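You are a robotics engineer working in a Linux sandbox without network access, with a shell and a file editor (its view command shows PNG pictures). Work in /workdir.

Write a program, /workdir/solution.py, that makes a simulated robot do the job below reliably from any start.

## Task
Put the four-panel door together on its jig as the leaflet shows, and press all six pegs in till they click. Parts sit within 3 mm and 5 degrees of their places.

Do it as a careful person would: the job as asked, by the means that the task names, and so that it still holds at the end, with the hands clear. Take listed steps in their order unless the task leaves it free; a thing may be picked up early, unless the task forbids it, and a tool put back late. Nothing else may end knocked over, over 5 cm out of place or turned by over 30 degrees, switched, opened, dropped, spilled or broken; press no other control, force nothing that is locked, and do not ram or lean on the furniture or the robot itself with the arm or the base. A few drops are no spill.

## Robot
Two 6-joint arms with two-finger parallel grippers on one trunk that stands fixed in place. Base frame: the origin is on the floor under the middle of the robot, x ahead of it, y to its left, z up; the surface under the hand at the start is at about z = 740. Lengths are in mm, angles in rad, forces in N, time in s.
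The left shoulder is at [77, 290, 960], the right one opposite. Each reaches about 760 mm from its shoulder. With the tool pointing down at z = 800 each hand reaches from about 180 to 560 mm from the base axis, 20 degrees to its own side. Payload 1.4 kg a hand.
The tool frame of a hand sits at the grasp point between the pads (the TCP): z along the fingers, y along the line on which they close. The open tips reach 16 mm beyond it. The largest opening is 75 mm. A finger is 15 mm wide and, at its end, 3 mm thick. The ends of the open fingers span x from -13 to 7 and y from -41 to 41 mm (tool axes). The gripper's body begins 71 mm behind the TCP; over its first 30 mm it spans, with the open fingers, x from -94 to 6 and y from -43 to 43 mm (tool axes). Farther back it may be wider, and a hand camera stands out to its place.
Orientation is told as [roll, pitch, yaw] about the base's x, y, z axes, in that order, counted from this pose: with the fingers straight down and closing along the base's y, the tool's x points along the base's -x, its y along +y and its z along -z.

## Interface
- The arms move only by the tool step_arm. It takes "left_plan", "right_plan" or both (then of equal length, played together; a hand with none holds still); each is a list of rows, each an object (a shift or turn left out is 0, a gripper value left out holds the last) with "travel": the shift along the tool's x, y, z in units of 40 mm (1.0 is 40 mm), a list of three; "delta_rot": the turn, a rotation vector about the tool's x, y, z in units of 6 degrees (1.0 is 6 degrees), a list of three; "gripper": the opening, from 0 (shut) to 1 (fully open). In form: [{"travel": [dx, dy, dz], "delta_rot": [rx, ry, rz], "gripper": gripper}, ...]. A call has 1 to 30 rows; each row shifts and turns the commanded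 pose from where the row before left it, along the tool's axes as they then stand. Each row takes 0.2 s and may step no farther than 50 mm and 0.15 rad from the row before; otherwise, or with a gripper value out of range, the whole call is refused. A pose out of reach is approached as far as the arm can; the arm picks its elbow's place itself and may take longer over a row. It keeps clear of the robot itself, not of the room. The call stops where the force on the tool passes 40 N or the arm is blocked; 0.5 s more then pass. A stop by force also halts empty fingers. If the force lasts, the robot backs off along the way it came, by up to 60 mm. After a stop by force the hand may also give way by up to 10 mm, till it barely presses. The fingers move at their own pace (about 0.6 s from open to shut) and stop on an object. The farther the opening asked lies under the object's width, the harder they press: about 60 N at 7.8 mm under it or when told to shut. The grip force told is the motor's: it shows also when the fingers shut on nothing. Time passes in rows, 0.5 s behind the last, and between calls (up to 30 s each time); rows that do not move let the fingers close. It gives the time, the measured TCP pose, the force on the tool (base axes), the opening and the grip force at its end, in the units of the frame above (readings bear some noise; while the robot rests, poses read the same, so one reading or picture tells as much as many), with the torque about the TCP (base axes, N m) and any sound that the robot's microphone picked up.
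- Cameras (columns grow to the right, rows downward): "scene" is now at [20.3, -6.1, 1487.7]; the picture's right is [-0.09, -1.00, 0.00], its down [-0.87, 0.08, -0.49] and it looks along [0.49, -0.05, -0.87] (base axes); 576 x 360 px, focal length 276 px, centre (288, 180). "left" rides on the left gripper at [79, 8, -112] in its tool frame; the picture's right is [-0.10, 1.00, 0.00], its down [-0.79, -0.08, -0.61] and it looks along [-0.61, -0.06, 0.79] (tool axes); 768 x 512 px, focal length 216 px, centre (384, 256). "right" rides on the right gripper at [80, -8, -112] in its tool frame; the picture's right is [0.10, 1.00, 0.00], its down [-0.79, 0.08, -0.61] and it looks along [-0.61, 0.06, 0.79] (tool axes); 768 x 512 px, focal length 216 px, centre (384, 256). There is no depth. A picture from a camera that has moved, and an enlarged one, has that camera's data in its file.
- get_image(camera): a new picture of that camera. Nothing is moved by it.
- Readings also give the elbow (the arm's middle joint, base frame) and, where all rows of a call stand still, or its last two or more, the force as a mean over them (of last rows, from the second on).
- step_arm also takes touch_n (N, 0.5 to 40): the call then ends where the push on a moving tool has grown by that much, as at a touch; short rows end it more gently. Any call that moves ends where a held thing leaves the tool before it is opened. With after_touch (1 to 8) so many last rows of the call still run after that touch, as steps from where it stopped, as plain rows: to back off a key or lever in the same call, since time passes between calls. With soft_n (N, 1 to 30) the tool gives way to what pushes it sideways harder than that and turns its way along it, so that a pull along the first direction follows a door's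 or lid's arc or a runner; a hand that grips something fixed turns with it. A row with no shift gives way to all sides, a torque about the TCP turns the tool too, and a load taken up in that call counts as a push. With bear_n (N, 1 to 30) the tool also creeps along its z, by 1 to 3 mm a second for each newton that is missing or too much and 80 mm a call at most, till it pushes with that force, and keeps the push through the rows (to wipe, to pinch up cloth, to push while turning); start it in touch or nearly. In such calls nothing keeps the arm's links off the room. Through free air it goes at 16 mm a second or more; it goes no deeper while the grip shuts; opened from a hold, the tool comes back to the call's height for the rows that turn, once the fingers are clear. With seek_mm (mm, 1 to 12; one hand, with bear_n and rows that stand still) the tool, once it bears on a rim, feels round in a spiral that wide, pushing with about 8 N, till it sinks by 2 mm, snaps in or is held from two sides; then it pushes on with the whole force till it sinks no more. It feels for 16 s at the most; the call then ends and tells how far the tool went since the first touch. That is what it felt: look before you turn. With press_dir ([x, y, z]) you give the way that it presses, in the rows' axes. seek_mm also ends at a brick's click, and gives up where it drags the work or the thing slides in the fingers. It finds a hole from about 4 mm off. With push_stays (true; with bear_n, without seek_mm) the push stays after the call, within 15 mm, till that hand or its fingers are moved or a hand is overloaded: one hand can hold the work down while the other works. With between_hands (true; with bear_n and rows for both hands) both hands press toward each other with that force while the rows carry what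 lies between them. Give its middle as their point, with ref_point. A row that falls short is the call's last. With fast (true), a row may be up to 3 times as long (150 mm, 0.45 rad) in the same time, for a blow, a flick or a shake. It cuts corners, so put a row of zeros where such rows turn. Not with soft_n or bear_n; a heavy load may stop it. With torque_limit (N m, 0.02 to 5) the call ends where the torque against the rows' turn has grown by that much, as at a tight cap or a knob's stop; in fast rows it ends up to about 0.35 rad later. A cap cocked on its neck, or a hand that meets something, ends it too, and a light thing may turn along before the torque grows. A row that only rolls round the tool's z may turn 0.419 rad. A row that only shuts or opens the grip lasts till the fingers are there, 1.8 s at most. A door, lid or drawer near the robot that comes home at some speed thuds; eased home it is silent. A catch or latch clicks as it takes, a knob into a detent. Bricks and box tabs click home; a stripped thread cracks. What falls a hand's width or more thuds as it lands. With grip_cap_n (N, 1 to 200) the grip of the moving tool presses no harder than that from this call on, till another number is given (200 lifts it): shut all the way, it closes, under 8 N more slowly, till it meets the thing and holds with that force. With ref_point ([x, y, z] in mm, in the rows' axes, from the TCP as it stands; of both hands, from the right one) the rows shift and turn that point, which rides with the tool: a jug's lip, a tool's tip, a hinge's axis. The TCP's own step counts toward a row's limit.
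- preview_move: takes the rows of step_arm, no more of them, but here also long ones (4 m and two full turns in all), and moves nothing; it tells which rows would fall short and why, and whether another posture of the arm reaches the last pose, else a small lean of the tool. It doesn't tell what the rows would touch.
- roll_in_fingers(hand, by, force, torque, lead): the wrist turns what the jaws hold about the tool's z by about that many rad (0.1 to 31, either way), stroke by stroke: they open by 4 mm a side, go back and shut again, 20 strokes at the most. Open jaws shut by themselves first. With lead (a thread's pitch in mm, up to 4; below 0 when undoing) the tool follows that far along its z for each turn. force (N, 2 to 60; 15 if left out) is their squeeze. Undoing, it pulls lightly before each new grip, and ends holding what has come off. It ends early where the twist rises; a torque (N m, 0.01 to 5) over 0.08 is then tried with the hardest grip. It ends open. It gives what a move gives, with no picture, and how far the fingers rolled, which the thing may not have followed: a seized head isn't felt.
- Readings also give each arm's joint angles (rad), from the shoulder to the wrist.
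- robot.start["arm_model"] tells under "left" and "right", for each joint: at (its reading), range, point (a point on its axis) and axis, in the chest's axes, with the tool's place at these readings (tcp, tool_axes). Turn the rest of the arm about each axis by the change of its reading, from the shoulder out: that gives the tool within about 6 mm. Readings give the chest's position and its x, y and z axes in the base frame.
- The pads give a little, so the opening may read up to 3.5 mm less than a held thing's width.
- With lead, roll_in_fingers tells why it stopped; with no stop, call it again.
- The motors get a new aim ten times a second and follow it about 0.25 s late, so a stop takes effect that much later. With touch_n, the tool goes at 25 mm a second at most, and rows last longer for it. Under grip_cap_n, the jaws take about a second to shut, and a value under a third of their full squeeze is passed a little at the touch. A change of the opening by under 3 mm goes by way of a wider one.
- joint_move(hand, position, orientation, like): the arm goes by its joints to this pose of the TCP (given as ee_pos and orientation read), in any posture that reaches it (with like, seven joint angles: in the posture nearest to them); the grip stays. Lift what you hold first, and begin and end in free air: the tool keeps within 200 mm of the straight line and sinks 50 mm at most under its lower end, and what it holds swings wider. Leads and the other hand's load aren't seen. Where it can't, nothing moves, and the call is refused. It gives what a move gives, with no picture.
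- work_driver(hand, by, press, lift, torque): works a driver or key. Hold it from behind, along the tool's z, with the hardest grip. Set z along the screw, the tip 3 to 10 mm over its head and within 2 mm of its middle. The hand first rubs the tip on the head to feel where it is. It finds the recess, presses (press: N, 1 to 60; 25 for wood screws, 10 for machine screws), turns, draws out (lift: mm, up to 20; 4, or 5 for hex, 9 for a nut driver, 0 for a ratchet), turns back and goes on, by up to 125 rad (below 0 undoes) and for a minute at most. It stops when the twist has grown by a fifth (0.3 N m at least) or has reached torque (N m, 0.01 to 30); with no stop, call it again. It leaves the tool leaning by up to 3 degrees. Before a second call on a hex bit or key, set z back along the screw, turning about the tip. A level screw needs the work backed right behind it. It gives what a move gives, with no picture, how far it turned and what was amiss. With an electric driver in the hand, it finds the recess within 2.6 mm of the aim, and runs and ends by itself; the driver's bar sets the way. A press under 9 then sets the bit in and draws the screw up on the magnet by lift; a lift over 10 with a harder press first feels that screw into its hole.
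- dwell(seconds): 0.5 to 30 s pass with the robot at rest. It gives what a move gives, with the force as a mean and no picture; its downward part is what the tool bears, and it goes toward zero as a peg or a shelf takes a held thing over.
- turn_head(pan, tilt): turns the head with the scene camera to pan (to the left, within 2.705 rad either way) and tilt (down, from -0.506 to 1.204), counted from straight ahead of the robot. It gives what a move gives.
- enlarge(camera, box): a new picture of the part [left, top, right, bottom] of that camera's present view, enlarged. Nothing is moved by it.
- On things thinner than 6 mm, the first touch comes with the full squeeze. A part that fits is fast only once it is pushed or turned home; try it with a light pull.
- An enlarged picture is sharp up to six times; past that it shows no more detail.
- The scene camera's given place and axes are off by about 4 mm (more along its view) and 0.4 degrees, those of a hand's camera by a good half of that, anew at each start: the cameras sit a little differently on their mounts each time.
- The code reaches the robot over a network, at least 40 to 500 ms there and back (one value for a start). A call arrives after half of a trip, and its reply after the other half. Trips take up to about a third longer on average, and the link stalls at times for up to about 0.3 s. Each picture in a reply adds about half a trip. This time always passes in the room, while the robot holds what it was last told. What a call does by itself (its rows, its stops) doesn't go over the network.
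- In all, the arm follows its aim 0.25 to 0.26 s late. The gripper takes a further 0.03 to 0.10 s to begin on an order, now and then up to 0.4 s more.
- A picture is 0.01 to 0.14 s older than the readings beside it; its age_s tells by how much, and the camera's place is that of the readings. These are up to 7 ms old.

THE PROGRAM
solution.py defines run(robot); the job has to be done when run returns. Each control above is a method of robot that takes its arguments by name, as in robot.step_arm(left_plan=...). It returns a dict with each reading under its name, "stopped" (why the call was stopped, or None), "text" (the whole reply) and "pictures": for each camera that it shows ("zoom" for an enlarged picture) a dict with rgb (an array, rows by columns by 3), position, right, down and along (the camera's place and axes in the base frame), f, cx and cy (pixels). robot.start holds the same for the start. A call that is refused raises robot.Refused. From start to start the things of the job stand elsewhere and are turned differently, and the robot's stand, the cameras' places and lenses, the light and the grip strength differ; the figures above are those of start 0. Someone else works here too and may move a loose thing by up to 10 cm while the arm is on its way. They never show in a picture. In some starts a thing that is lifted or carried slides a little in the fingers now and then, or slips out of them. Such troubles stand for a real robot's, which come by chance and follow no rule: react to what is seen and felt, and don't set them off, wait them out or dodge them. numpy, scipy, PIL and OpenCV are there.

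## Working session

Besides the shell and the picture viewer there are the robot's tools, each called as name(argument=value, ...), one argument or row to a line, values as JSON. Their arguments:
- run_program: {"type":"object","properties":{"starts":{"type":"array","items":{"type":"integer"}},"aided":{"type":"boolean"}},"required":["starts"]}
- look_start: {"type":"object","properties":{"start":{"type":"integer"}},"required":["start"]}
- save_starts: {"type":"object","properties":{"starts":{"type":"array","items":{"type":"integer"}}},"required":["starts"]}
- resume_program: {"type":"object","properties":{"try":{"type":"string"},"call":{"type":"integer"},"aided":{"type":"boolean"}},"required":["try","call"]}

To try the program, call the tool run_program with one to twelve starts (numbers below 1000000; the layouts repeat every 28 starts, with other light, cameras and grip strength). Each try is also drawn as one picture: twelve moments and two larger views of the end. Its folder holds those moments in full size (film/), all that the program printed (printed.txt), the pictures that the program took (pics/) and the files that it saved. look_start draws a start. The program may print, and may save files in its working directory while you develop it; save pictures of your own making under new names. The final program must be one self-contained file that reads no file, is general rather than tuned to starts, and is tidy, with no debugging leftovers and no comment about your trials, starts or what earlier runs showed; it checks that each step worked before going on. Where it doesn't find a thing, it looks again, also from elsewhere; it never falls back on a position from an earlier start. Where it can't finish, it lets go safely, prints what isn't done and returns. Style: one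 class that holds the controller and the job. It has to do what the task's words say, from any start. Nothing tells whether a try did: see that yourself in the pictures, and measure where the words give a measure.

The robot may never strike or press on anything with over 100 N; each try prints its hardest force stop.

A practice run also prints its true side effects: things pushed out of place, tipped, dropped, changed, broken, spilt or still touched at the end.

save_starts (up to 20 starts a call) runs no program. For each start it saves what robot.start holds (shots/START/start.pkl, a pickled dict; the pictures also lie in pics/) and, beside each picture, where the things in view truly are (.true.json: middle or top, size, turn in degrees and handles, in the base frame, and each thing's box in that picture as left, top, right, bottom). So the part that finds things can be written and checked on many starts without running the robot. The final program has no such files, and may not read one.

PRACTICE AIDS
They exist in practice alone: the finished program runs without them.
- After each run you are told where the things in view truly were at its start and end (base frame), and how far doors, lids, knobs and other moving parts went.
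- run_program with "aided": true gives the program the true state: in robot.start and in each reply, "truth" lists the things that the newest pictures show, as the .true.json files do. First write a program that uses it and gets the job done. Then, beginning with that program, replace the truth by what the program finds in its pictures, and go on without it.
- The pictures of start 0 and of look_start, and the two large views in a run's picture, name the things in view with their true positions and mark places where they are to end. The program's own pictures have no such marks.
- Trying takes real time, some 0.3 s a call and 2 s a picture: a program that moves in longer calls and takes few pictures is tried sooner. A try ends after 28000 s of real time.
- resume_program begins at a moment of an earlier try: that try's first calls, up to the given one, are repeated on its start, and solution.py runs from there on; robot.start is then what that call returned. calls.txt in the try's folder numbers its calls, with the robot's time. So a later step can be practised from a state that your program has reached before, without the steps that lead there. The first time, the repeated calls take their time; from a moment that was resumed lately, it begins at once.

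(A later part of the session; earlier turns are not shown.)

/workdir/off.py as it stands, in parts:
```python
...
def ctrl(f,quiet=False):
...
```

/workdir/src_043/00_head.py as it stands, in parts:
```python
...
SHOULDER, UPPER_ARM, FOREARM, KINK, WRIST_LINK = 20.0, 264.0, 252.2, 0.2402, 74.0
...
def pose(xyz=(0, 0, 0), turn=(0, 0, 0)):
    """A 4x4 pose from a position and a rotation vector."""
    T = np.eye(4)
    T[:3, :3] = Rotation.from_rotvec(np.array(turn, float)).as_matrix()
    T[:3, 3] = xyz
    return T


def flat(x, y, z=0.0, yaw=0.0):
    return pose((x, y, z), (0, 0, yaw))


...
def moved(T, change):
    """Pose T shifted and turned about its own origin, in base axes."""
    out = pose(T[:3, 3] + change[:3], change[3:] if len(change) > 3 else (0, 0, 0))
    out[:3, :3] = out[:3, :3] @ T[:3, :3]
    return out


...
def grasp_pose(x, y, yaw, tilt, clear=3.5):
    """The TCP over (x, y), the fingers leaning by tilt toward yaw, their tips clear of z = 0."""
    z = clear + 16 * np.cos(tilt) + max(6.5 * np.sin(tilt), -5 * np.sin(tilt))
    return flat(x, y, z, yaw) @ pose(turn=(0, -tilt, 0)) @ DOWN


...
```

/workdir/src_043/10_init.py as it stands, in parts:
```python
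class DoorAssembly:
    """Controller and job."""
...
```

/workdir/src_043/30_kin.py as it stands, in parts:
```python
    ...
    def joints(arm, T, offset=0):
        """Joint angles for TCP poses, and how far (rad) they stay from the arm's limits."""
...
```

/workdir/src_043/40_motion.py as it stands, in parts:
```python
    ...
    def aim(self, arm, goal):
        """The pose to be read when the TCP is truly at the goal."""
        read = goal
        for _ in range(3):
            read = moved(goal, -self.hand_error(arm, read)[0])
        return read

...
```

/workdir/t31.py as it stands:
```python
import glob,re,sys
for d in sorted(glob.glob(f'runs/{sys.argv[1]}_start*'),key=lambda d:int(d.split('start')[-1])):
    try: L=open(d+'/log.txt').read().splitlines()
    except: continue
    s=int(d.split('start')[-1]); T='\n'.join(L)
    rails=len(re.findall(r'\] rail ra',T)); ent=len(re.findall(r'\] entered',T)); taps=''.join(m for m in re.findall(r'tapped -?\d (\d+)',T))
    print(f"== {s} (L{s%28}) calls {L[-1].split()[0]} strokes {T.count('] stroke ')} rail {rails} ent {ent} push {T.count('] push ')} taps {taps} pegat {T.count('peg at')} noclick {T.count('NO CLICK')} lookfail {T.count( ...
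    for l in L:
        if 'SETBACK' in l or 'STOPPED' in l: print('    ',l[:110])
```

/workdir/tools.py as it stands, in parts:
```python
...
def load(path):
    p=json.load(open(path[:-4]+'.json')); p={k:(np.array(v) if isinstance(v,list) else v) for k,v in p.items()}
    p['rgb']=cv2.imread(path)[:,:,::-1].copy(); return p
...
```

```bash
cd /workdir && awk -F'[][]' '$2>=570 && $2<=660' runs/043_start199/log.txt | cut -c1-200; python3 t31.py 043
```

```text
[572] look right ok [ 0.5 -0.4 -0.6] [-0.2  0.1 -0.1] ji:192/303 ra:126/127 pe:41/49 pe:44/47 pe:45/47 pe:45/45 pe:45/45 pe:45/45 ra:41/76 ra:89/96 ra:76/79 mu:21/22 pa:47/51 pa:35/37 mu:15/21
[572] route ('stile', -127.7, 0) 4.333333333333333 left [301.2  -0.6] [ -0.  -30.   20.7] [-0.  -0.3 -1. ] False
[575] look left ok [-0.8  0.8 -0.6] [-0.1 -0.4 -0.5] ji:91/186 ra:74/91 pe:19/24 pe:42/45 pe:43/45 ra:59/60 ra:65/83 pa:29/30 mu:25/25 st:109/118 pa:23/32 pa:34/35
[577] look left ok [ 1.2  0.6 -0.9] [-0.1 -0.2 -0.1] ji:64/112 ra:43/50 pe:42/43 pe:42/43 ra:51/60 ra:63/85 pa:35/36 mu:23/24 st:113/121 pa:54/76 pa:23/36
[583] look left ok [-0.1  0.  -0.4] [-0.   0.1 -0.1] ji:59/98 ra:44/53 pe:41/43 pe:42/43 ra:47/54 ra:66/88 pa:28/28 mu:20/21 st:92/99 pa:76/79 pa:13/20
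[585] look left ok [-0.7  3.8 -0.2] [ 0.  -0.1 -0.4] ji:102/160 ra:36/42 pe:34/34 pe:41/43 pe:42/43 ra:44/66 ra:23/32 pa:38/41 mu:26/27 st*:78/98 pa:4/49 pa:30/38 mu:12/12
[587] look left ok [ 1.   0.2 -0.2] [-0.1  0.1 -0.2] ji:97/146 ra:38/41 pe:42/43 pe:41/43 ra:51/65 ra:18/24 pa:31/46 mu:25/26 st*:77/98 pa:13/31 pa:37/38 mu:10/10
[590] look left ok [-0.9 -0.5 -0.2] [-0.1  0.2 -0.2] ji:118/173 ra:38/39 pe:42/43 pe:43/43 ra:45/51 ra:19/25 pa:28/46 mu:25/26 st*:75/94 pa:21/38 mu:11/11
[590] tapped 1 0 0 0 0 [ 7.7 -2.6  0.7] st(-149.5 2.4 9.6 | -0.4 0.5 -3.7) [np.float64(-112.6), np.float64(5.2), np.float64(115.6)]
[592] look left ok [-0.3  0.4 -0. ] [-0.2 -0.1 -0.3] ji:123/188 ra:36/37 pe:42/43 pe:41/43 ra:35/40 ra:14/21 pa:36/42 mu:26/27 st*:76/89 pa:3/12 pa:20/31 mu:12/14
[592] tapped 1 1 0 0 1.8 [19.4 -0.5  0.4] st(-140.6 5.1 8.9 | -0.5 -1.3 -5.1) [np.float64(-113.0), np.float64(3.1), np.float64(115.6)]
[594] look left ok [-0.3 -0.3 -1. ] [-0.2  0.1 -0.3] ji:157/199 ra:39/41 pe:35/43 ra:31/36 ra:10/18 pa:31/43 pa:12/12 mu:24/24 st*:74/89 pa:19/37 mu:15/17
[594] tapped -1 0 0 0 2.2 [19.   3.5  3.7] st(-137.3 1.3 9.8 | -0.7 -1.4 0.1) [np.float64(-114.2), np.float64(-1.1), np.float64(115.6)]
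[596] look left ok [1.5 0.6 0.1] [-0.1 -0.  -0.1] ji:140/194 ra:38/41 pe:36/43 ra:28/36 ra:8/14 pa:18/43 mu:24/24 st*:76/89 pa:0/15 mu:15/16
[598] push left [ 0.  -0.2 -1. ] 1.166950196763207
[600] look left ok [0.2 2.1 0.4] [-0.5 -0.1 -0.4] ji:169/211 ra:28/31 pe:33/35 pe:42/43 ra:32/40 ra:29/36 pa:24/26 mu:25/27 st:36/66 pa:21/53 pa:13/30 mu:23/25
[604] look left ok [ 0.3  0.5 -1.7] [-0.3 -0.1 -0.5] ji:189/260 ra:38/49 pe:15/21 pe:21/22 pe:41/43 ra:25/28 ra:25/33 mu:26/28 st:61/65 pa:19/39 mu:24/26
[604] pushed st(-128.9 0.1 8.0 | 0.0 0.0 -1.3) ra(-62.3 -116.3 8.0 | 0.0 0.0 1.5) ra(-56.6 -0.4 8.0 | 0.0 0.0 0.4) ra(-56.3 114.0 8.0 | 0.0 0.0 -1.2)
[604] push left [ 0.  -0.4 -0.9] 1.3598846029300762
[606] look left ok [-0.8  5.8  0.4] [-0.6 -0.5 -1.5] ji:75/134 ra:51/91 pe:41/43 pe:43/43 pe:43/43 pe:41/43 pe:40/43 ra:20/21 ra:3/40 pa:26/36 mu:26/28 st:22/63 pa:30/32
[610] look left ok [-0.1  0.1  1.3] [-0.3  0.1 -0.2] ji:93/161 ra:90/92 pe:42/44 pe:44/45 pe:44/45 pe:43/45 pe:42/45 ra:23/23 ra:33/39 mu:27/29 st:52/73 pa:7/25
[610] pushed st(-128.0 -0.7 8.0 | 0.0 0.0 -2.4) ra(-63.0 -113.8 8.0 | 0.0 0.0 -0.9) ra(-56.6 1.9 8.0 | 0.0 0.0 -0.9) ra(-56.3 114.0 8.0 | 0.0 0.0 -1.2)
[610] push left [ 0.  -0.4 -0.9] 1.4062224298591492
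[612] look left ok [ 1.1  1.9 -0.8] [-0.4 -0.5 -0.4] ji:78/136 ra:50/90 pe:33/39 pe:43/43 pe:43/43 pe:42/43 pe:40/43 ra:22/23 ra:6/38 pa:31/41 mu:26/26 st:23/53 pa:24/27
[616] look left ok [-1.3  0.3 -0.6] [-0.2  0.1 -0.4] ji:93/160 ra:88/91 pe:38/38 pe:45/45 pe:44/45 pe:42/45 pe:42/45 ra:23/23 ra:34/41 mu:27/29 st:54/69 pa:22/40
[616] pushed st(-127.4 1.5 8.0 | 0.0 0.0 -2.4) ra(-63.0 -113.4 8.0 | 0.0 0.0 -1.3) ra(-56.6 2.3 8.0 | 0.0 0.0 -0.9) ra(-56.3 114.0 8.0 | 0.0 0.0 -1.2)
[616] push left [ 0.  -0.4 -0.9] 1.4525966919181568
[618] look left ok [ 1.2  1.9 -0.1] [-0.2 -0.4 -0.2] ji:78/136 ra:49/89 pe:30/34 pe:43/43 pe:43/43 pe:43/43 pe:37/43 ra:22/23 ra:4/38 pa:33/42 mu:25/25 st:26/55 pa:21/24
[622] look left ok [ 0.7  1.4 -0. ] [-0.2 -0.2 -0.1] ji:108/175 ra:88/95 pe:16/16 pe:45/45 pe:45/45 pe:41/45 pe:43/45 ra:23/23 ra:32/41 mu:27/29 st:54/69 pa:20/33
[622] pushed st(-127.6 3.0 8.0 | 0.0 0.0 -2.2) ra(-62.8 -112.6 8.0 | 0.0 0.0 -1.9) ra(-56.0 2.6 8.0 | 0.0 0.0 -1.2) ra(-56.3 114.0 8.0 | 0.0 0.0 -1.2)
[622] SETBACK the stile doesn't go home
[633] push right [-0.   0.2 -1. ] 3.209102499684642
[635] look right ok [ 2.6 -0.1  0.3] [0.  0.1 0.4] ji:381/395 ra:38/38 pe:1/22 ra:23/23 ra:54/58 mu:25/26 st:71/73 pa:15/19 mu:20/20
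[639] look right ok [ 0.3 -0.1  0.4] [0.2 0.4 0.2] ji:402/416 ra:35/35 pe:0/20 ra:23/23 ra:54/63 pa:21/21 mu:26/27 st:70/72 pa:9/10 mu:23/23
[639] pushed st(-127.7 -2.4 8.0 | 0.0 0.0 -0.1) ra(-63.1 -113.3 8.0 | 0.0 0.0 0.0) ra(-56.1 0.4 8.0 | 0.0 0.0 0.6) ra(-56.3 114.0 8.0 | 0.0 0.0 -1.2)
[639] checkpoint 11 t=1406
[639] cpu 531 wall 3040
[641] look right ok [ 0.2  0.5 -1.4] [-0.1 -0.3  0.1] ji:222/298 ra:123/125 pe:44/49 pe:45/47 pe:44/47 pe:45/45 pe:45/45 pe:44/45 ra:28/28 ra:49/52 ra:31/34 mu:20/26 st:165/173 pa:19/23 pa:18/19 mu:16
[641] square st(-130.5 -1.8 8.0 | 0.0 0.0 -0.8)
[641] push right [ 0.2  0.  -1. ] 1.1666666666666665
[643] look right ok [ 1.6 -0.1 -0.9] [0.  0.2 0.4] ji:217/246 ra:53/53 pe:40/47 pe:36/46 pe:21/22 ra:32/32 ra:29/29 pa:43/44 mu:10/10 st:143/147 pa:38/40 pa:43/44 mu:22/23
[646] look right ok [ 1.1 -1.1 -0.3] [ 0.  -0.1 -0.1] ji:159/184 ra:77/77 pe:45/47 pe:44/45 pe:42/45 pe:29/34 ra:32/32 ra:28/29 pa:42/43 mu:14/14 st:129/143 pa:40/43 pa:43/44 mu:21/23
[646] creep [-130.5 -134.8] 1.7735762445817471 st(-129.1 -1.8 8.0 | 0.0 0.0 -0.5)
[648] look right ok [ 1.2 -0.9 -0.2] [-0.  0. -0.] ji:153/180 ra:75/75 pe:46/47 pe:43/45 pe:41/45 pe:17/22 ra:33/33 ra:27/28 pa:42/43 mu:12/12 st:130/143 pa:40/43 pa:42/44 mu:20/22
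[648] creep [-130.5 -133.5] 1.5262860583887257 st(-129.1 -1.5 8.0 | 0.0 0.0 -0.5)
[650] look right ok [ 1.3 -1.3 -0.4] [-0.  -0.1 -0. ] ji:162/180 ra:78/78 pe:46/47 pe:45/45 pe:42/45 pe:20/25 ra:32/32 ra:27/28 pa:42/43 mu:12/12 st:132/143 pa:40/43 pa:43/44 mu:20/22
[650] creep [-130.5 -132.5] 1.0472680494040354 st(-129.0 -1.0 8.0 | 0.0 0.0 -0.4)
[652] look right ok [ 1.4 -1.4 -0.2] [-0.1  0.  -0.1] ji:156/178 ra:76/77 pe:46/47 pe:44/45 pe:41/45 pe:16/21 ra:33/33 ra:27/28 pa:42/43 mu:12/12 st:127/136 pa:39/42 pa:43/44 mu:21/22
[652] creep [-130.5 -131.7] 0.9480394747053591 st(-129.0 -0.9 8.0 | 0.0 0.0 -0.4)
[654] look right ok [ 1.6 -1.9 -0.3] [-0.2 -0.1  0. ] ji:152/175 ra:79/79 pe:46/47 pe:44/45 pe:44/45 pe:22/25 ra:32/32 ra:27/28 pa:42/43 mu:12/12 st:129/141 pa:40/42 pa:43/44 mu:23/23
[654] creep [-130.5 -130.9] -0.14287787702323307 st(-128.9 0.1 8.0 | 0.0 0.0 -0.3)
[657] look right ok [ 0.7 -0.7 -0.5] [ 0.  -0.   0.2] ji:240/297 ra:121/124 pe:44/49 pe:45/47 pe:44/47 pe:45/45 pe:45/45 pe:43/45 ra:17/28 ra:49/52 ra:32/35 pa:16/16 mu:18/19 st:149/170 pa:16/20 mu:14
[657] square st(-129.8 0.2 8.0 | 0.0 0.0 -0.5)
[657] checkpoint 12 t=1434
[657] cpu 539 wall 3086
[657] ===== ('peg', 9.3, 112.0)
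[657] peg route right [ 588.2 -196.9  744. ] [ 0.7  0.  -0.7] 0.44293905635194486 0.6803714703455978
[659] look right ok [1.8 3.7 4. ] [ 0.2 -0.5  0.1] ji:306/367 ra:55/55 pe:41/49 pe:34/47 pe:41/45 ra:18/19 ra:43/47 pa:20/22 pa:5/24 mu:21/21 pa:29/30 pa:2/12 mu:20/42
== 196 (L0) calls [638] strokes 8 rail 3 ent 6 push 10 taps 00 pegat 6 noclick 0 lookfail 0 slid 0
     [77] SETBACK the rail isn't where it was
== 197 (L1) calls [656] strokes 7 rail 3 ent 6 push 10 taps 00 pegat 7 noclick 0 lookfail 0 slid 1
     [56] STOPPED stopped in row 8 (left hand): the held thing left the tool; the commanded pose is now the measure
     [56] SETBACK the rail slipped out of the left hand
     [124] STOPPED stopped in row 3 (left hand): the held thing left the tool; the commanded pose is now the measur
     [124] SETBACK the rail slipped out of the left hand
     [338] STOPPED stopped in row 9 (right hand): the held thing left the tool; the commanded pose is now the measu
     [338] SETBACK the stile slipped out of the right hand
== 199 (L3) calls [841] strokes 29 rail 3 ent 6 push 16 taps 010 pegat 8 noclick 0 lookfail 0 slid 0
     [441] SETBACK the muntin isn't where it was
     [622] SETBACK the stile doesn't go home
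     [687] STOPPED stopped in row 3 (right hand): the arm was blocked; the commanded pose is now the measured one
== 207 (L11) calls [736] strokes 11 rail 3 ent 7 push 10 taps 010 pegat 10 noclick 0 lookfail 0 slid 1
     [363] STOPPED stopped in row 10 (right hand): the held thing left the tool; the commanded pose is now the meas
     [363] SETBACK the stile slipped out of the right hand
     [437] SETBACK the fingers missed the panel
     [613] STOPPED stopped in row 3 (right hand): the arm was blocked; the commanded pose is now the measured one
== 210 (L14) calls [693] strokes 6 rail 3 ent 6 push 11 taps 010 pegat 9 noclick 0 lookfail 1 slid 2
     [323] STOPPED stopped in row 12 (right hand): the held thing left the tool; the commanded pose is now the meas
     [323] SETBACK the stile slipped out of the right hand
== 213 (L17) calls [607] strokes 5 rail 3 ent 7 push 14 taps 0100 pegat 6 noclick 0 lookfail 0 slid 0
     [77] SETBACK the rail doesn't go home
== 214 (L18) calls [543] strokes 3 rail 3 ent 6 push 10 taps 010 pegat 7 noclick 0 lookfail 0 slid 0
== 215 (L19) calls [676] strokes 13 rail 3 ent 6 push 9 taps 000 pegat 7 noclick 0 lookfail 0 slid 0
== 218 (L22) calls [551] strokes 0 rail 3 ent 7 push 12 taps 000 pegat 8 noclick 0 lookfail 0 slid 0
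== 219 (L23) calls [609] strokes 2 rail 3 ent 6 push 11 taps 00 pegat 6 noclick 0 lookfail 1 slid 1
     [32] SETBACK the rail isn't where it was
     [317] STOPPED stopped in row 11 (right hand): the held thing left the tool; the commanded pose is now the meas
     [317] SETBACK the panel slipped out of the right hand
     [339] STOPPED stopped in row 7 (right hand): the held thing left the tool; the commanded pose is now the measu
     [339] SETBACK the panel slipped out of the right hand
== 220 (L24) calls [501] strokes 0 rail 3 ent 6 push 10 taps 000 pegat 7 noclick 0 lookfail 0 slid 0
== 223 (L27) calls [647] strokes 8 rail 3 ent 6 push 8 taps 00 pegat 7 noclick 0 lookfail 0 slid 0
```

```bash
cd /workdir && grep -c TEXT runs/043_start199/log.txt; awk -F'[][]' '$2>=203 && $2<=210' runs/043_start199/log.txt | grep -v -E "stroke |chart" | cut -c1-200; python3 - <<'E'
import numpy as np
np.set_printoptions(precision=3,suppress=True,linewidth=220)
J=np.loadtxt('/workdir/runs/043_start199/joints.txt')
for r in J:
    if int(r[0]) in (204,206,208,209,210,222,224,225,238,240,241,333,335,336,349,351,352):
        print(int(r[0]),'cmd',r[3:9],'err',((r[9:15]-r[3:9])*1000).round(),'F',r[15:18].round(1))
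import pickle
n,start,st=pickle.load(open('/workdir/runs/043_start199/cp_01.pkl','rb')) if 0 else (0,0,0)
E
python3 - <<'E'
import pickle,numpy as np
s=pickle.load(open('/workdir/shots/3/start.pkl','rb')); print(np.array(s['arm_model']['right']['range']))
E
```

```text
0
[203] look right ok [ 0.4  0.  -0.6] [ 0.  -0.1 -0. ] ji:360/369 ra:57/61 ra:103/108 pa:1/11 mu:75/76 mu:51/53
[203] pushed mu(-54.6 -54.1 8.0 | 0.0 0.0 -0.2) ra(-56.0 -112.3 8.0 | 0.0 0.0 0.0) ra(-56.6 3.7 8.0 | 0.0 0.0 -2.1) ra(-57.0 116.8 8.0 | 0.0 0.0 -3.9)
[203] checkpoint 07 t=366
[203] cpu 74 wall 778
[203] ===== muntin
[205] look right ok [-2.2  0.5  1.4] [0.3 0.3 0.1] ji:117/211 ra:11/21 ra:20/23 pa:12/16 mu:89/92 mu:26/32
[207] look right ok [ 0.2 -0.9  0.8] [-0.1 -0.3 -0.1] ji:50/125 ra:10/10 pa:9/19 mu:97/102
[208] lowered [-10.6  -5.6 -15.3  -1.3   2.4  -0. ]
[209] pushed [ 4.7 19.8 10.3  2.2 -3.4  1.9]
204 cmd [ 0.45   1.31   0.644  0.495  1.427 -1.748] err [  6. -24.  16.   7.  -5.  10.] F [-2.  -0.7  0.2]
206 cmd [ 0.448  1.39   0.666  0.413  1.429 -1.753] err [  3. -19.   1.  11.  -7.   5.] F [-0.9  0.7  1. ]
208 cmd [ 0.458  1.622  0.271  0.584  1.41  -1.741] err [ -2. -24.  48.   3.   7.  -3.] F [ 0.7 -0.2  0.3]
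209 cmd [ 0.36   1.156  1.173  0.115  1.353 -1.818] err [ 26.  23.  -5. -63. -13.   8.] F [ 4.1  5.1 -3.5]
210 cmd [ 0.379  1.06   1.085  0.3    1.375 -1.797] err [ -3.  21.  21. -23.  -9.  -4.] F [ 0.3  0.1 -0.2]
222 cmd [ 0.445  1.384  0.666  0.431  1.406 -1.754] err [  5. -11. -16.  26.   7.   2.] F [0.  0.5 0.1]
224 cmd [ 0.456  1.621  0.264  0.589  1.427 -1.74 ] err [ -2. -36.  27. -30. -10.  -5.] F [-1.2 -0.9  0.4]
225 cmd [ 0.363  1.149  1.164  0.122  1.353 -1.818] err [ 5. 19. -2.  7.  9.  8.] F [ 2.8  1.7 -1. ]
238 cmd [ 0.453  1.392  0.656  0.43   1.431 -1.741] err [ -3. -27.  19.   2.  -7.  -5.] F [-0.8 -0.6 -0.7]
240 cmd [ 0.44   1.54   0.445  0.495  1.435 -1.741] err [ 6. -7.  2. 27. -9. -3.] F [-0.8  0.3 -0.5]
241 cmd [ 0.354  1.121  1.199  0.103  1.359 -1.815] err [ 4. 19.  7.  7. 10.  6.] F [ 1.6  0.4 -1.7]
333 cmd [ 0.024  1.073  0.711  1.074  1.246 -0.732] err [-6. -6. -5. 29. -5. -8.] F [-1.7 -0.8  0.6]
335 cmd [ 0.029  1.306  0.347  1.222  1.248 -0.733] err [-4.  0. 22. 20.  3. -2.] F [-1.5 -0.2 -0.6]
336 cmd [ 0.055  0.758  1.327  0.723  1.257 -0.704] err [-7. 24. 22.  3. -7. -1.] F [ 0.5 -0.6 -1.8]
349 cmd [0.59  0.985 0.71  1.239 1.671 0.426] err [  2. -21.  26.   4.   2.   1.] F [-2.9 -1.8 -3. ]
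351 cmd [0.601 1.084 0.626 1.218 1.693 0.424] err [ -4.  -5.  -8.  33. -14.   2.] F [-0.5 -0.3 -0.2]
352 cmd [0.509 0.898 0.894 1.085 1.654 0.346] err [ 6. 28. -6. 24.  9.  8.] F [ 4.1  1.9 -0.9]
[[-2.58309  3.01942]
 [-1.53589  2.05949]
 [ 0.       0.     ]
 [ 0.03491  3.05433]
 [-1.53589  1.53589]
 [ 0.03491  3.10669]
 [-2.05949  2.05949]]
```

```bash
cd /workdir && cat > t51.py <<'E'
from off import *
import json
def span(arm,T):
    q=DoorAssembly.joints(arm,T)[0]; b=q[2]-KINK
    return UPPER_ARM+FOREARM-np.sqrt(UPPER_ARM**2+FOREARM**2+2*UPPER_ARM*FOREARM*np.cos(b))
for run in sorted(glob.glob('runs/043_start*')):
  for cp in ('01','06'):
    c=ctrl(f'{run}/cp_{cp}.pkl',True); s=int(run.split('start')[1])
    tr=[t for t in json.load(open(f'shots/{s%28}/pics/000_scene.true.json'))['things'] if 'peg' in t['name']]
    pg=min(tr,key=lambda t:t['centre'][0])['centre']
    out=[]
    for arm in c.arms.values():
        looks=arm.looks[-30:]
        basis, local = np.vstack([p.basis for p in looks]), np.vstack([p.local for p in looks])
        q, way = np.array([p.q for p in looks]), np.array([p.travelled for p in looks])
        alike = np.exp(-((q[:, None] - q) ** 2).sum(-1) / (2 * .5 ** 2)); recent = np.exp(-abs(way[:, None] - way) / 200)
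        K = basis @ basis.T + local @ local.T * np.kron(alike, np.ones((6, 6)))+np.kron(recent + .003 * np.eye(len(looks)), np.diag([1, 1, .7, .004, .004, .004]) ** 2)
        w=np.linalg.solve(K,np.concatenate([p.error for p in looks])); sh=(basis[:,-6:-3].T@w)*(8,8,1.5)
        d=[]
        for az in (-.5,0,.5):
            T=flat(arm.base[0]+560*np.cos(az),arm.base[1]+560*np.sin(az),740)@grasp_pose(0,0,az,.6)
            a=span(arm,c.aim(arm,T)); d.append((a-span(arm,T),a-span(arm,moved(T,-sh))))
        out+=[sh,*np.array(d).T]
    print(s,cp,'jig err',c.jig.pose[:2,3]-(pg[0]+151,pg[1]+194),*out)
E
python3 t51.py
```

```text
196 01 jig err [ 1.6 -1.3] [ 4.1 -3.8  0.2] [5.8 4.4 2. ] [0.3 0.3 0.2] [14.9  1.4 -0.2] [15.3 18.1 16.9] [3.  3.2 3.2]
196 06 jig err [ 1.6 -1.3] [ 6.8 -6.4  0.3] [6.6 4.4 0.8] [-2.5 -2.4 -2. ] [19.6 -0.  -1.1] [18.5 20.8 18.5] [1.5 1.3 1.4]
197 01 jig err [0.4 1.3] [-4.1  2.  -0. ] [-5.8 -5.4 -3.9] [-1.2 -1.2 -1.2] [-3.4  2.2 -0. ] [-6.4 -5.9 -4.4] [-2.4 -2.5 -2.4]
197 06 jig err [0.4 1.3] [-1.1  5.6  0.5] [-5.8 -3.4 -0.3] [-2.1 -2.3 -2. ] [-7.8  9.1 -0.1] [-11.8  -8.7  -3.4] [-0.6 -0.8 -0.7]
199 01 jig err [-3.2 -5.5] [-6.2 -6.7 -0.1] [-3.5 -7.5 -9.9] [-1.2 -1.3 -1.3] [-10.4  -3.6   0.1] [-10.5 -13.6 -14. ] [-3.  -3.1 -3.1]
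199 06 jig err [-3.2 -5.5] [-5.7 -9.8  0. ] [ -2.5  -7.7 -11.5] [-2.  -1.9 -1.8] [-12.6  -7.    0.8] [ -9.  -14.  -15.7] [-1.2 -1.4 -1.4]
207 01 jig err [-3.4 -1.2] [2.5 1.1 0. ] [1.7 2.5 2.7] [-0. -0. -0.] [-11.   -1.7   0.1] [-11.2 -13.4 -12.8] [-2.3 -2.4 -2.4]
207 06 jig err [-3.4 -1.2] [5.6 0.1 0.4] [1.1 1.8 1.6] [-3.8 -3.8 -3.4] [-15.5  -2.7   1. ] [-12.9 -16.1 -15.4] [-0.5 -0.6 -0.6]
210 01 jig err [-14.7   4.8] [-9.3  0.1  0. ] [-10.5 -11.6 -10.4] [-2.3 -2.4 -2.3] [-3.7  4.9  0.1] [-6.5 -4.6 -1.8] [-0.9 -0.9 -0.8]
210 06 jig err [-14.7   4.8] [-8.6  3.2  0.7] [-11.1 -10.7  -8. ] [-2.1 -2.1 -2. ] [-2.7  4.9 -0.2] [-6.5 -4.6 -1.7] [-1.7 -1.9 -1.6]
213 01 jig err [ 2.2 -3.9] [-6.6 -2.1 -0.1] [-5.7 -7.5 -7.7] [-0.9 -0.9 -0.8] [13.1 -4.4 -0.1] [15.5 15.  11.2] [1.9 2.  1.9]
213 06 jig err [ 2.2 -3.9] [-7.3 -3.1  0.7] [-6.1 -8.5 -8.8] [-1.2 -1.3 -0.9] [15.3 -3.5 -0.6] [15.5 15.6 12. ] [0.4 0.3 0.5]
214 01 jig err [ 0.4 -1.5] [-1.1 -3.6 -0.1] [ 0.7 -1.2 -2.8] [-0.  -0.1 -0.1] [ 6.5  0.4 -0.1] [6.  7.  6.5] [0.6 0.6 0.6]
214 06 jig err [ 0.4 -1.5] [ 2.9 -0.7  0.4] [1.5 1.3 0.7] [-1.4 -1.7 -1.5] [10.6 -0.7  0.3] [7.3 7.8 6.3] [-2.3 -2.8 -2.6]
215 01 jig err [ 2.9 -5.3] [ 5.7 -4.9 -0.1] [9.2 7.5 4.4] [1.8 1.8 1.8] [ 5.3 -2.9  0.1] [6.2 5.4 3.4] [0.1 0.1 0.1]
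215 06 jig err [ 2.9 -5.3] [11.1 -2.1 -0.3] [ 9.5 10.   7.8] [-1.1 -1.  -0.8] [ 6.5 -1.6  0.9] [3.9 3.7 2.2] [-2.6 -2.9 -2.8]
218 01 jig err [-8.4 -2.3] [-8.9  0.3 -0.2] [ -9.7 -10.6  -9.4] [-1.7 -1.8 -1.7] [-6.2 -3.3  0.1] [ -6.9  -9.3 -10.1] [-3.  -3.1 -3.1]
218 06 jig err [-8.4 -2.3] [-9.  -1.6  0.5] [ -9.3 -11.2 -10.8] [-2.1 -2.2 -2.2] [-7.1 -4.8  0.5] [ -6.1  -9.6 -11.4] [-2.2 -2.5 -2.8]
219 01 jig err [-6.5  4.8] [-10.7  -0.2  -0.1] [-12.3 -13.7 -12.5] [-3. -3. -3.] [ 0.9  3.4 -0. ] [-1.1  0.6  2.2] [-0.2 -0.2 -0.2]
219 06 jig err [-6.5  4.8] [-8.   2.4  1.8] [-12.  -12.   -9.6] [-3.9 -4.1 -3.7] [2.8 6.  0.1] [-3.  -0.1  2.7] [-2.5 -2.9 -2.7]
220 01 jig err [ 6.1 -1.8] [-3.7 -4.2 -0. ] [-1.9 -4.4 -5.9] [-0.6 -0.6 -0.6] [17.2  0.7 -0.2] [17.8 20.5 18.7] [3.2 3.4 3.4]
220 06 jig err [ 6.1 -1.8] [-2.1 -3.4  0.6] [-1.4 -3.3 -4.2] [-1.3 -1.2 -0.8] [24.6 -1.9 -0.4] [22.9 25.  20.7] [0.5 0.5 0.2]
223 01 jig err [1.3 3.2] [-1.3  3.  -0.2] [-2.7 -1.4  0.2] [-0.1 -0.1 -0.1] [0.  2.7 0. ] [-2.  -0.8  0.6] [-0.8 -0.8 -0.7]
223 06 jig err [1.3 3.2] [ 4.6  5.  -0.2] [-0.3  2.6  4.7] [-1.9 -1.9 -1.7] [-0.5  3.1  0.5] [-3.  -1.8 -0.1] [-1.1 -1.3 -1.2]
```

```bash
cd /workdir && python3 - <<'E'
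import numpy as np,glob
np.set_printoptions(precision=3,suppress=True,linewidth=220)
for d in ('199','220','196'):
    J=np.loadtxt(f'/workdir/runs/043_start{d}/joints.txt')
    for side in (1,-1):
        A=J[J[:,1]==side]; k=np.argsort(A[:,11])[:3]
        for r in A[k]: print(d,side,int(r[0]),'mine',r[9:15],'robot',r[21:27])
E
```

```text
199 1 288 mine [ 0.448  1.606  0.271  0.569  1.435 -1.736] robot [ 0.449  1.6    0.283  0.562  1.436 -1.737]
199 1 224 mine [ 0.454  1.584  0.29   0.559  1.417 -1.745] robot [ 0.454  1.588  0.284  0.562  1.417 -1.745]
199 1 430 mine [ 0.144  1.49   0.307  0.832  1.071 -0.724] robot [ 0.143  1.506  0.274  0.85   1.07  -0.724]
199 -1 118 mine [0.892 1.277 0.698 0.775 2.117 0.938] robot [0.892 1.279 0.693 0.778 2.117 0.939]
199 -1 123 mine [0.865 1.125 0.89  0.653 2.051 0.763] robot [0.866 1.127 0.887 0.654 2.053 0.763]
199 -1 119 mine [0.859 1.183 0.894 0.599 2.052 0.751] robot [0.859 1.183 0.895 0.599 2.051 0.75 ]
220 1 170 mine [ 0.602  1.109  0.984  0.627  1.072 -0.912] robot [ 0.602  1.107  0.99   0.623  1.072 -0.911]
220 1 171 mine [ 0.615  0.989  1.071  0.611  1.089 -0.899] robot [ 0.616  0.99   1.07   0.613  1.089 -0.899]
220 1 266 mine [ 0.744  0.966  1.093  0.731  1.267 -0.822] robot [ 0.745  0.965  1.096  0.73   1.267 -0.82 ]
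220 -1 337 mine [0.955 1.208 0.739 0.863 2.027 0.873] robot [0.955 1.206 0.744 0.859 2.026 0.871]
220 -1 354 mine [0.938 1.167 0.74  0.889 2.019 0.869] robot [0.939 1.166 0.742 0.888 2.019 0.867]
220 -1 339 mine [0.943 1.237 0.75  0.82  2.02  0.878] robot [0.942 1.236 0.756 0.815 2.019 0.876]
196 1 233 mine [1.133 1.228 0.607 0.822 2.278 1.004] robot [1.133 1.225 0.613 0.819 2.278 1.005]
196 1 235 mine [1.13  1.265 0.687 0.702 2.269 0.999] robot [1.129 1.265 0.688 0.703 2.269 1.   ]
196 1 237 mine [1.129 1.298 0.712 0.644 2.27  1.008] robot [1.129 1.299 0.712 0.644 2.269 1.007]
196 -1 131 mine [-0.445  1.04   0.861  1.195  1.367 -1.271] robot [-0.445  1.04   0.862  1.194  1.368 -1.271]
196 -1 136 mine [-0.441  1.018  0.89   1.135  1.179 -1.252] robot [-0.442  1.016  0.894  1.133  1.178 -1.251]
196 -1 133 mine [-0.445  1.076  0.958  1.058  1.376 -1.267] robot [-0.445  1.077  0.958  1.058  1.375 -1.267]
```

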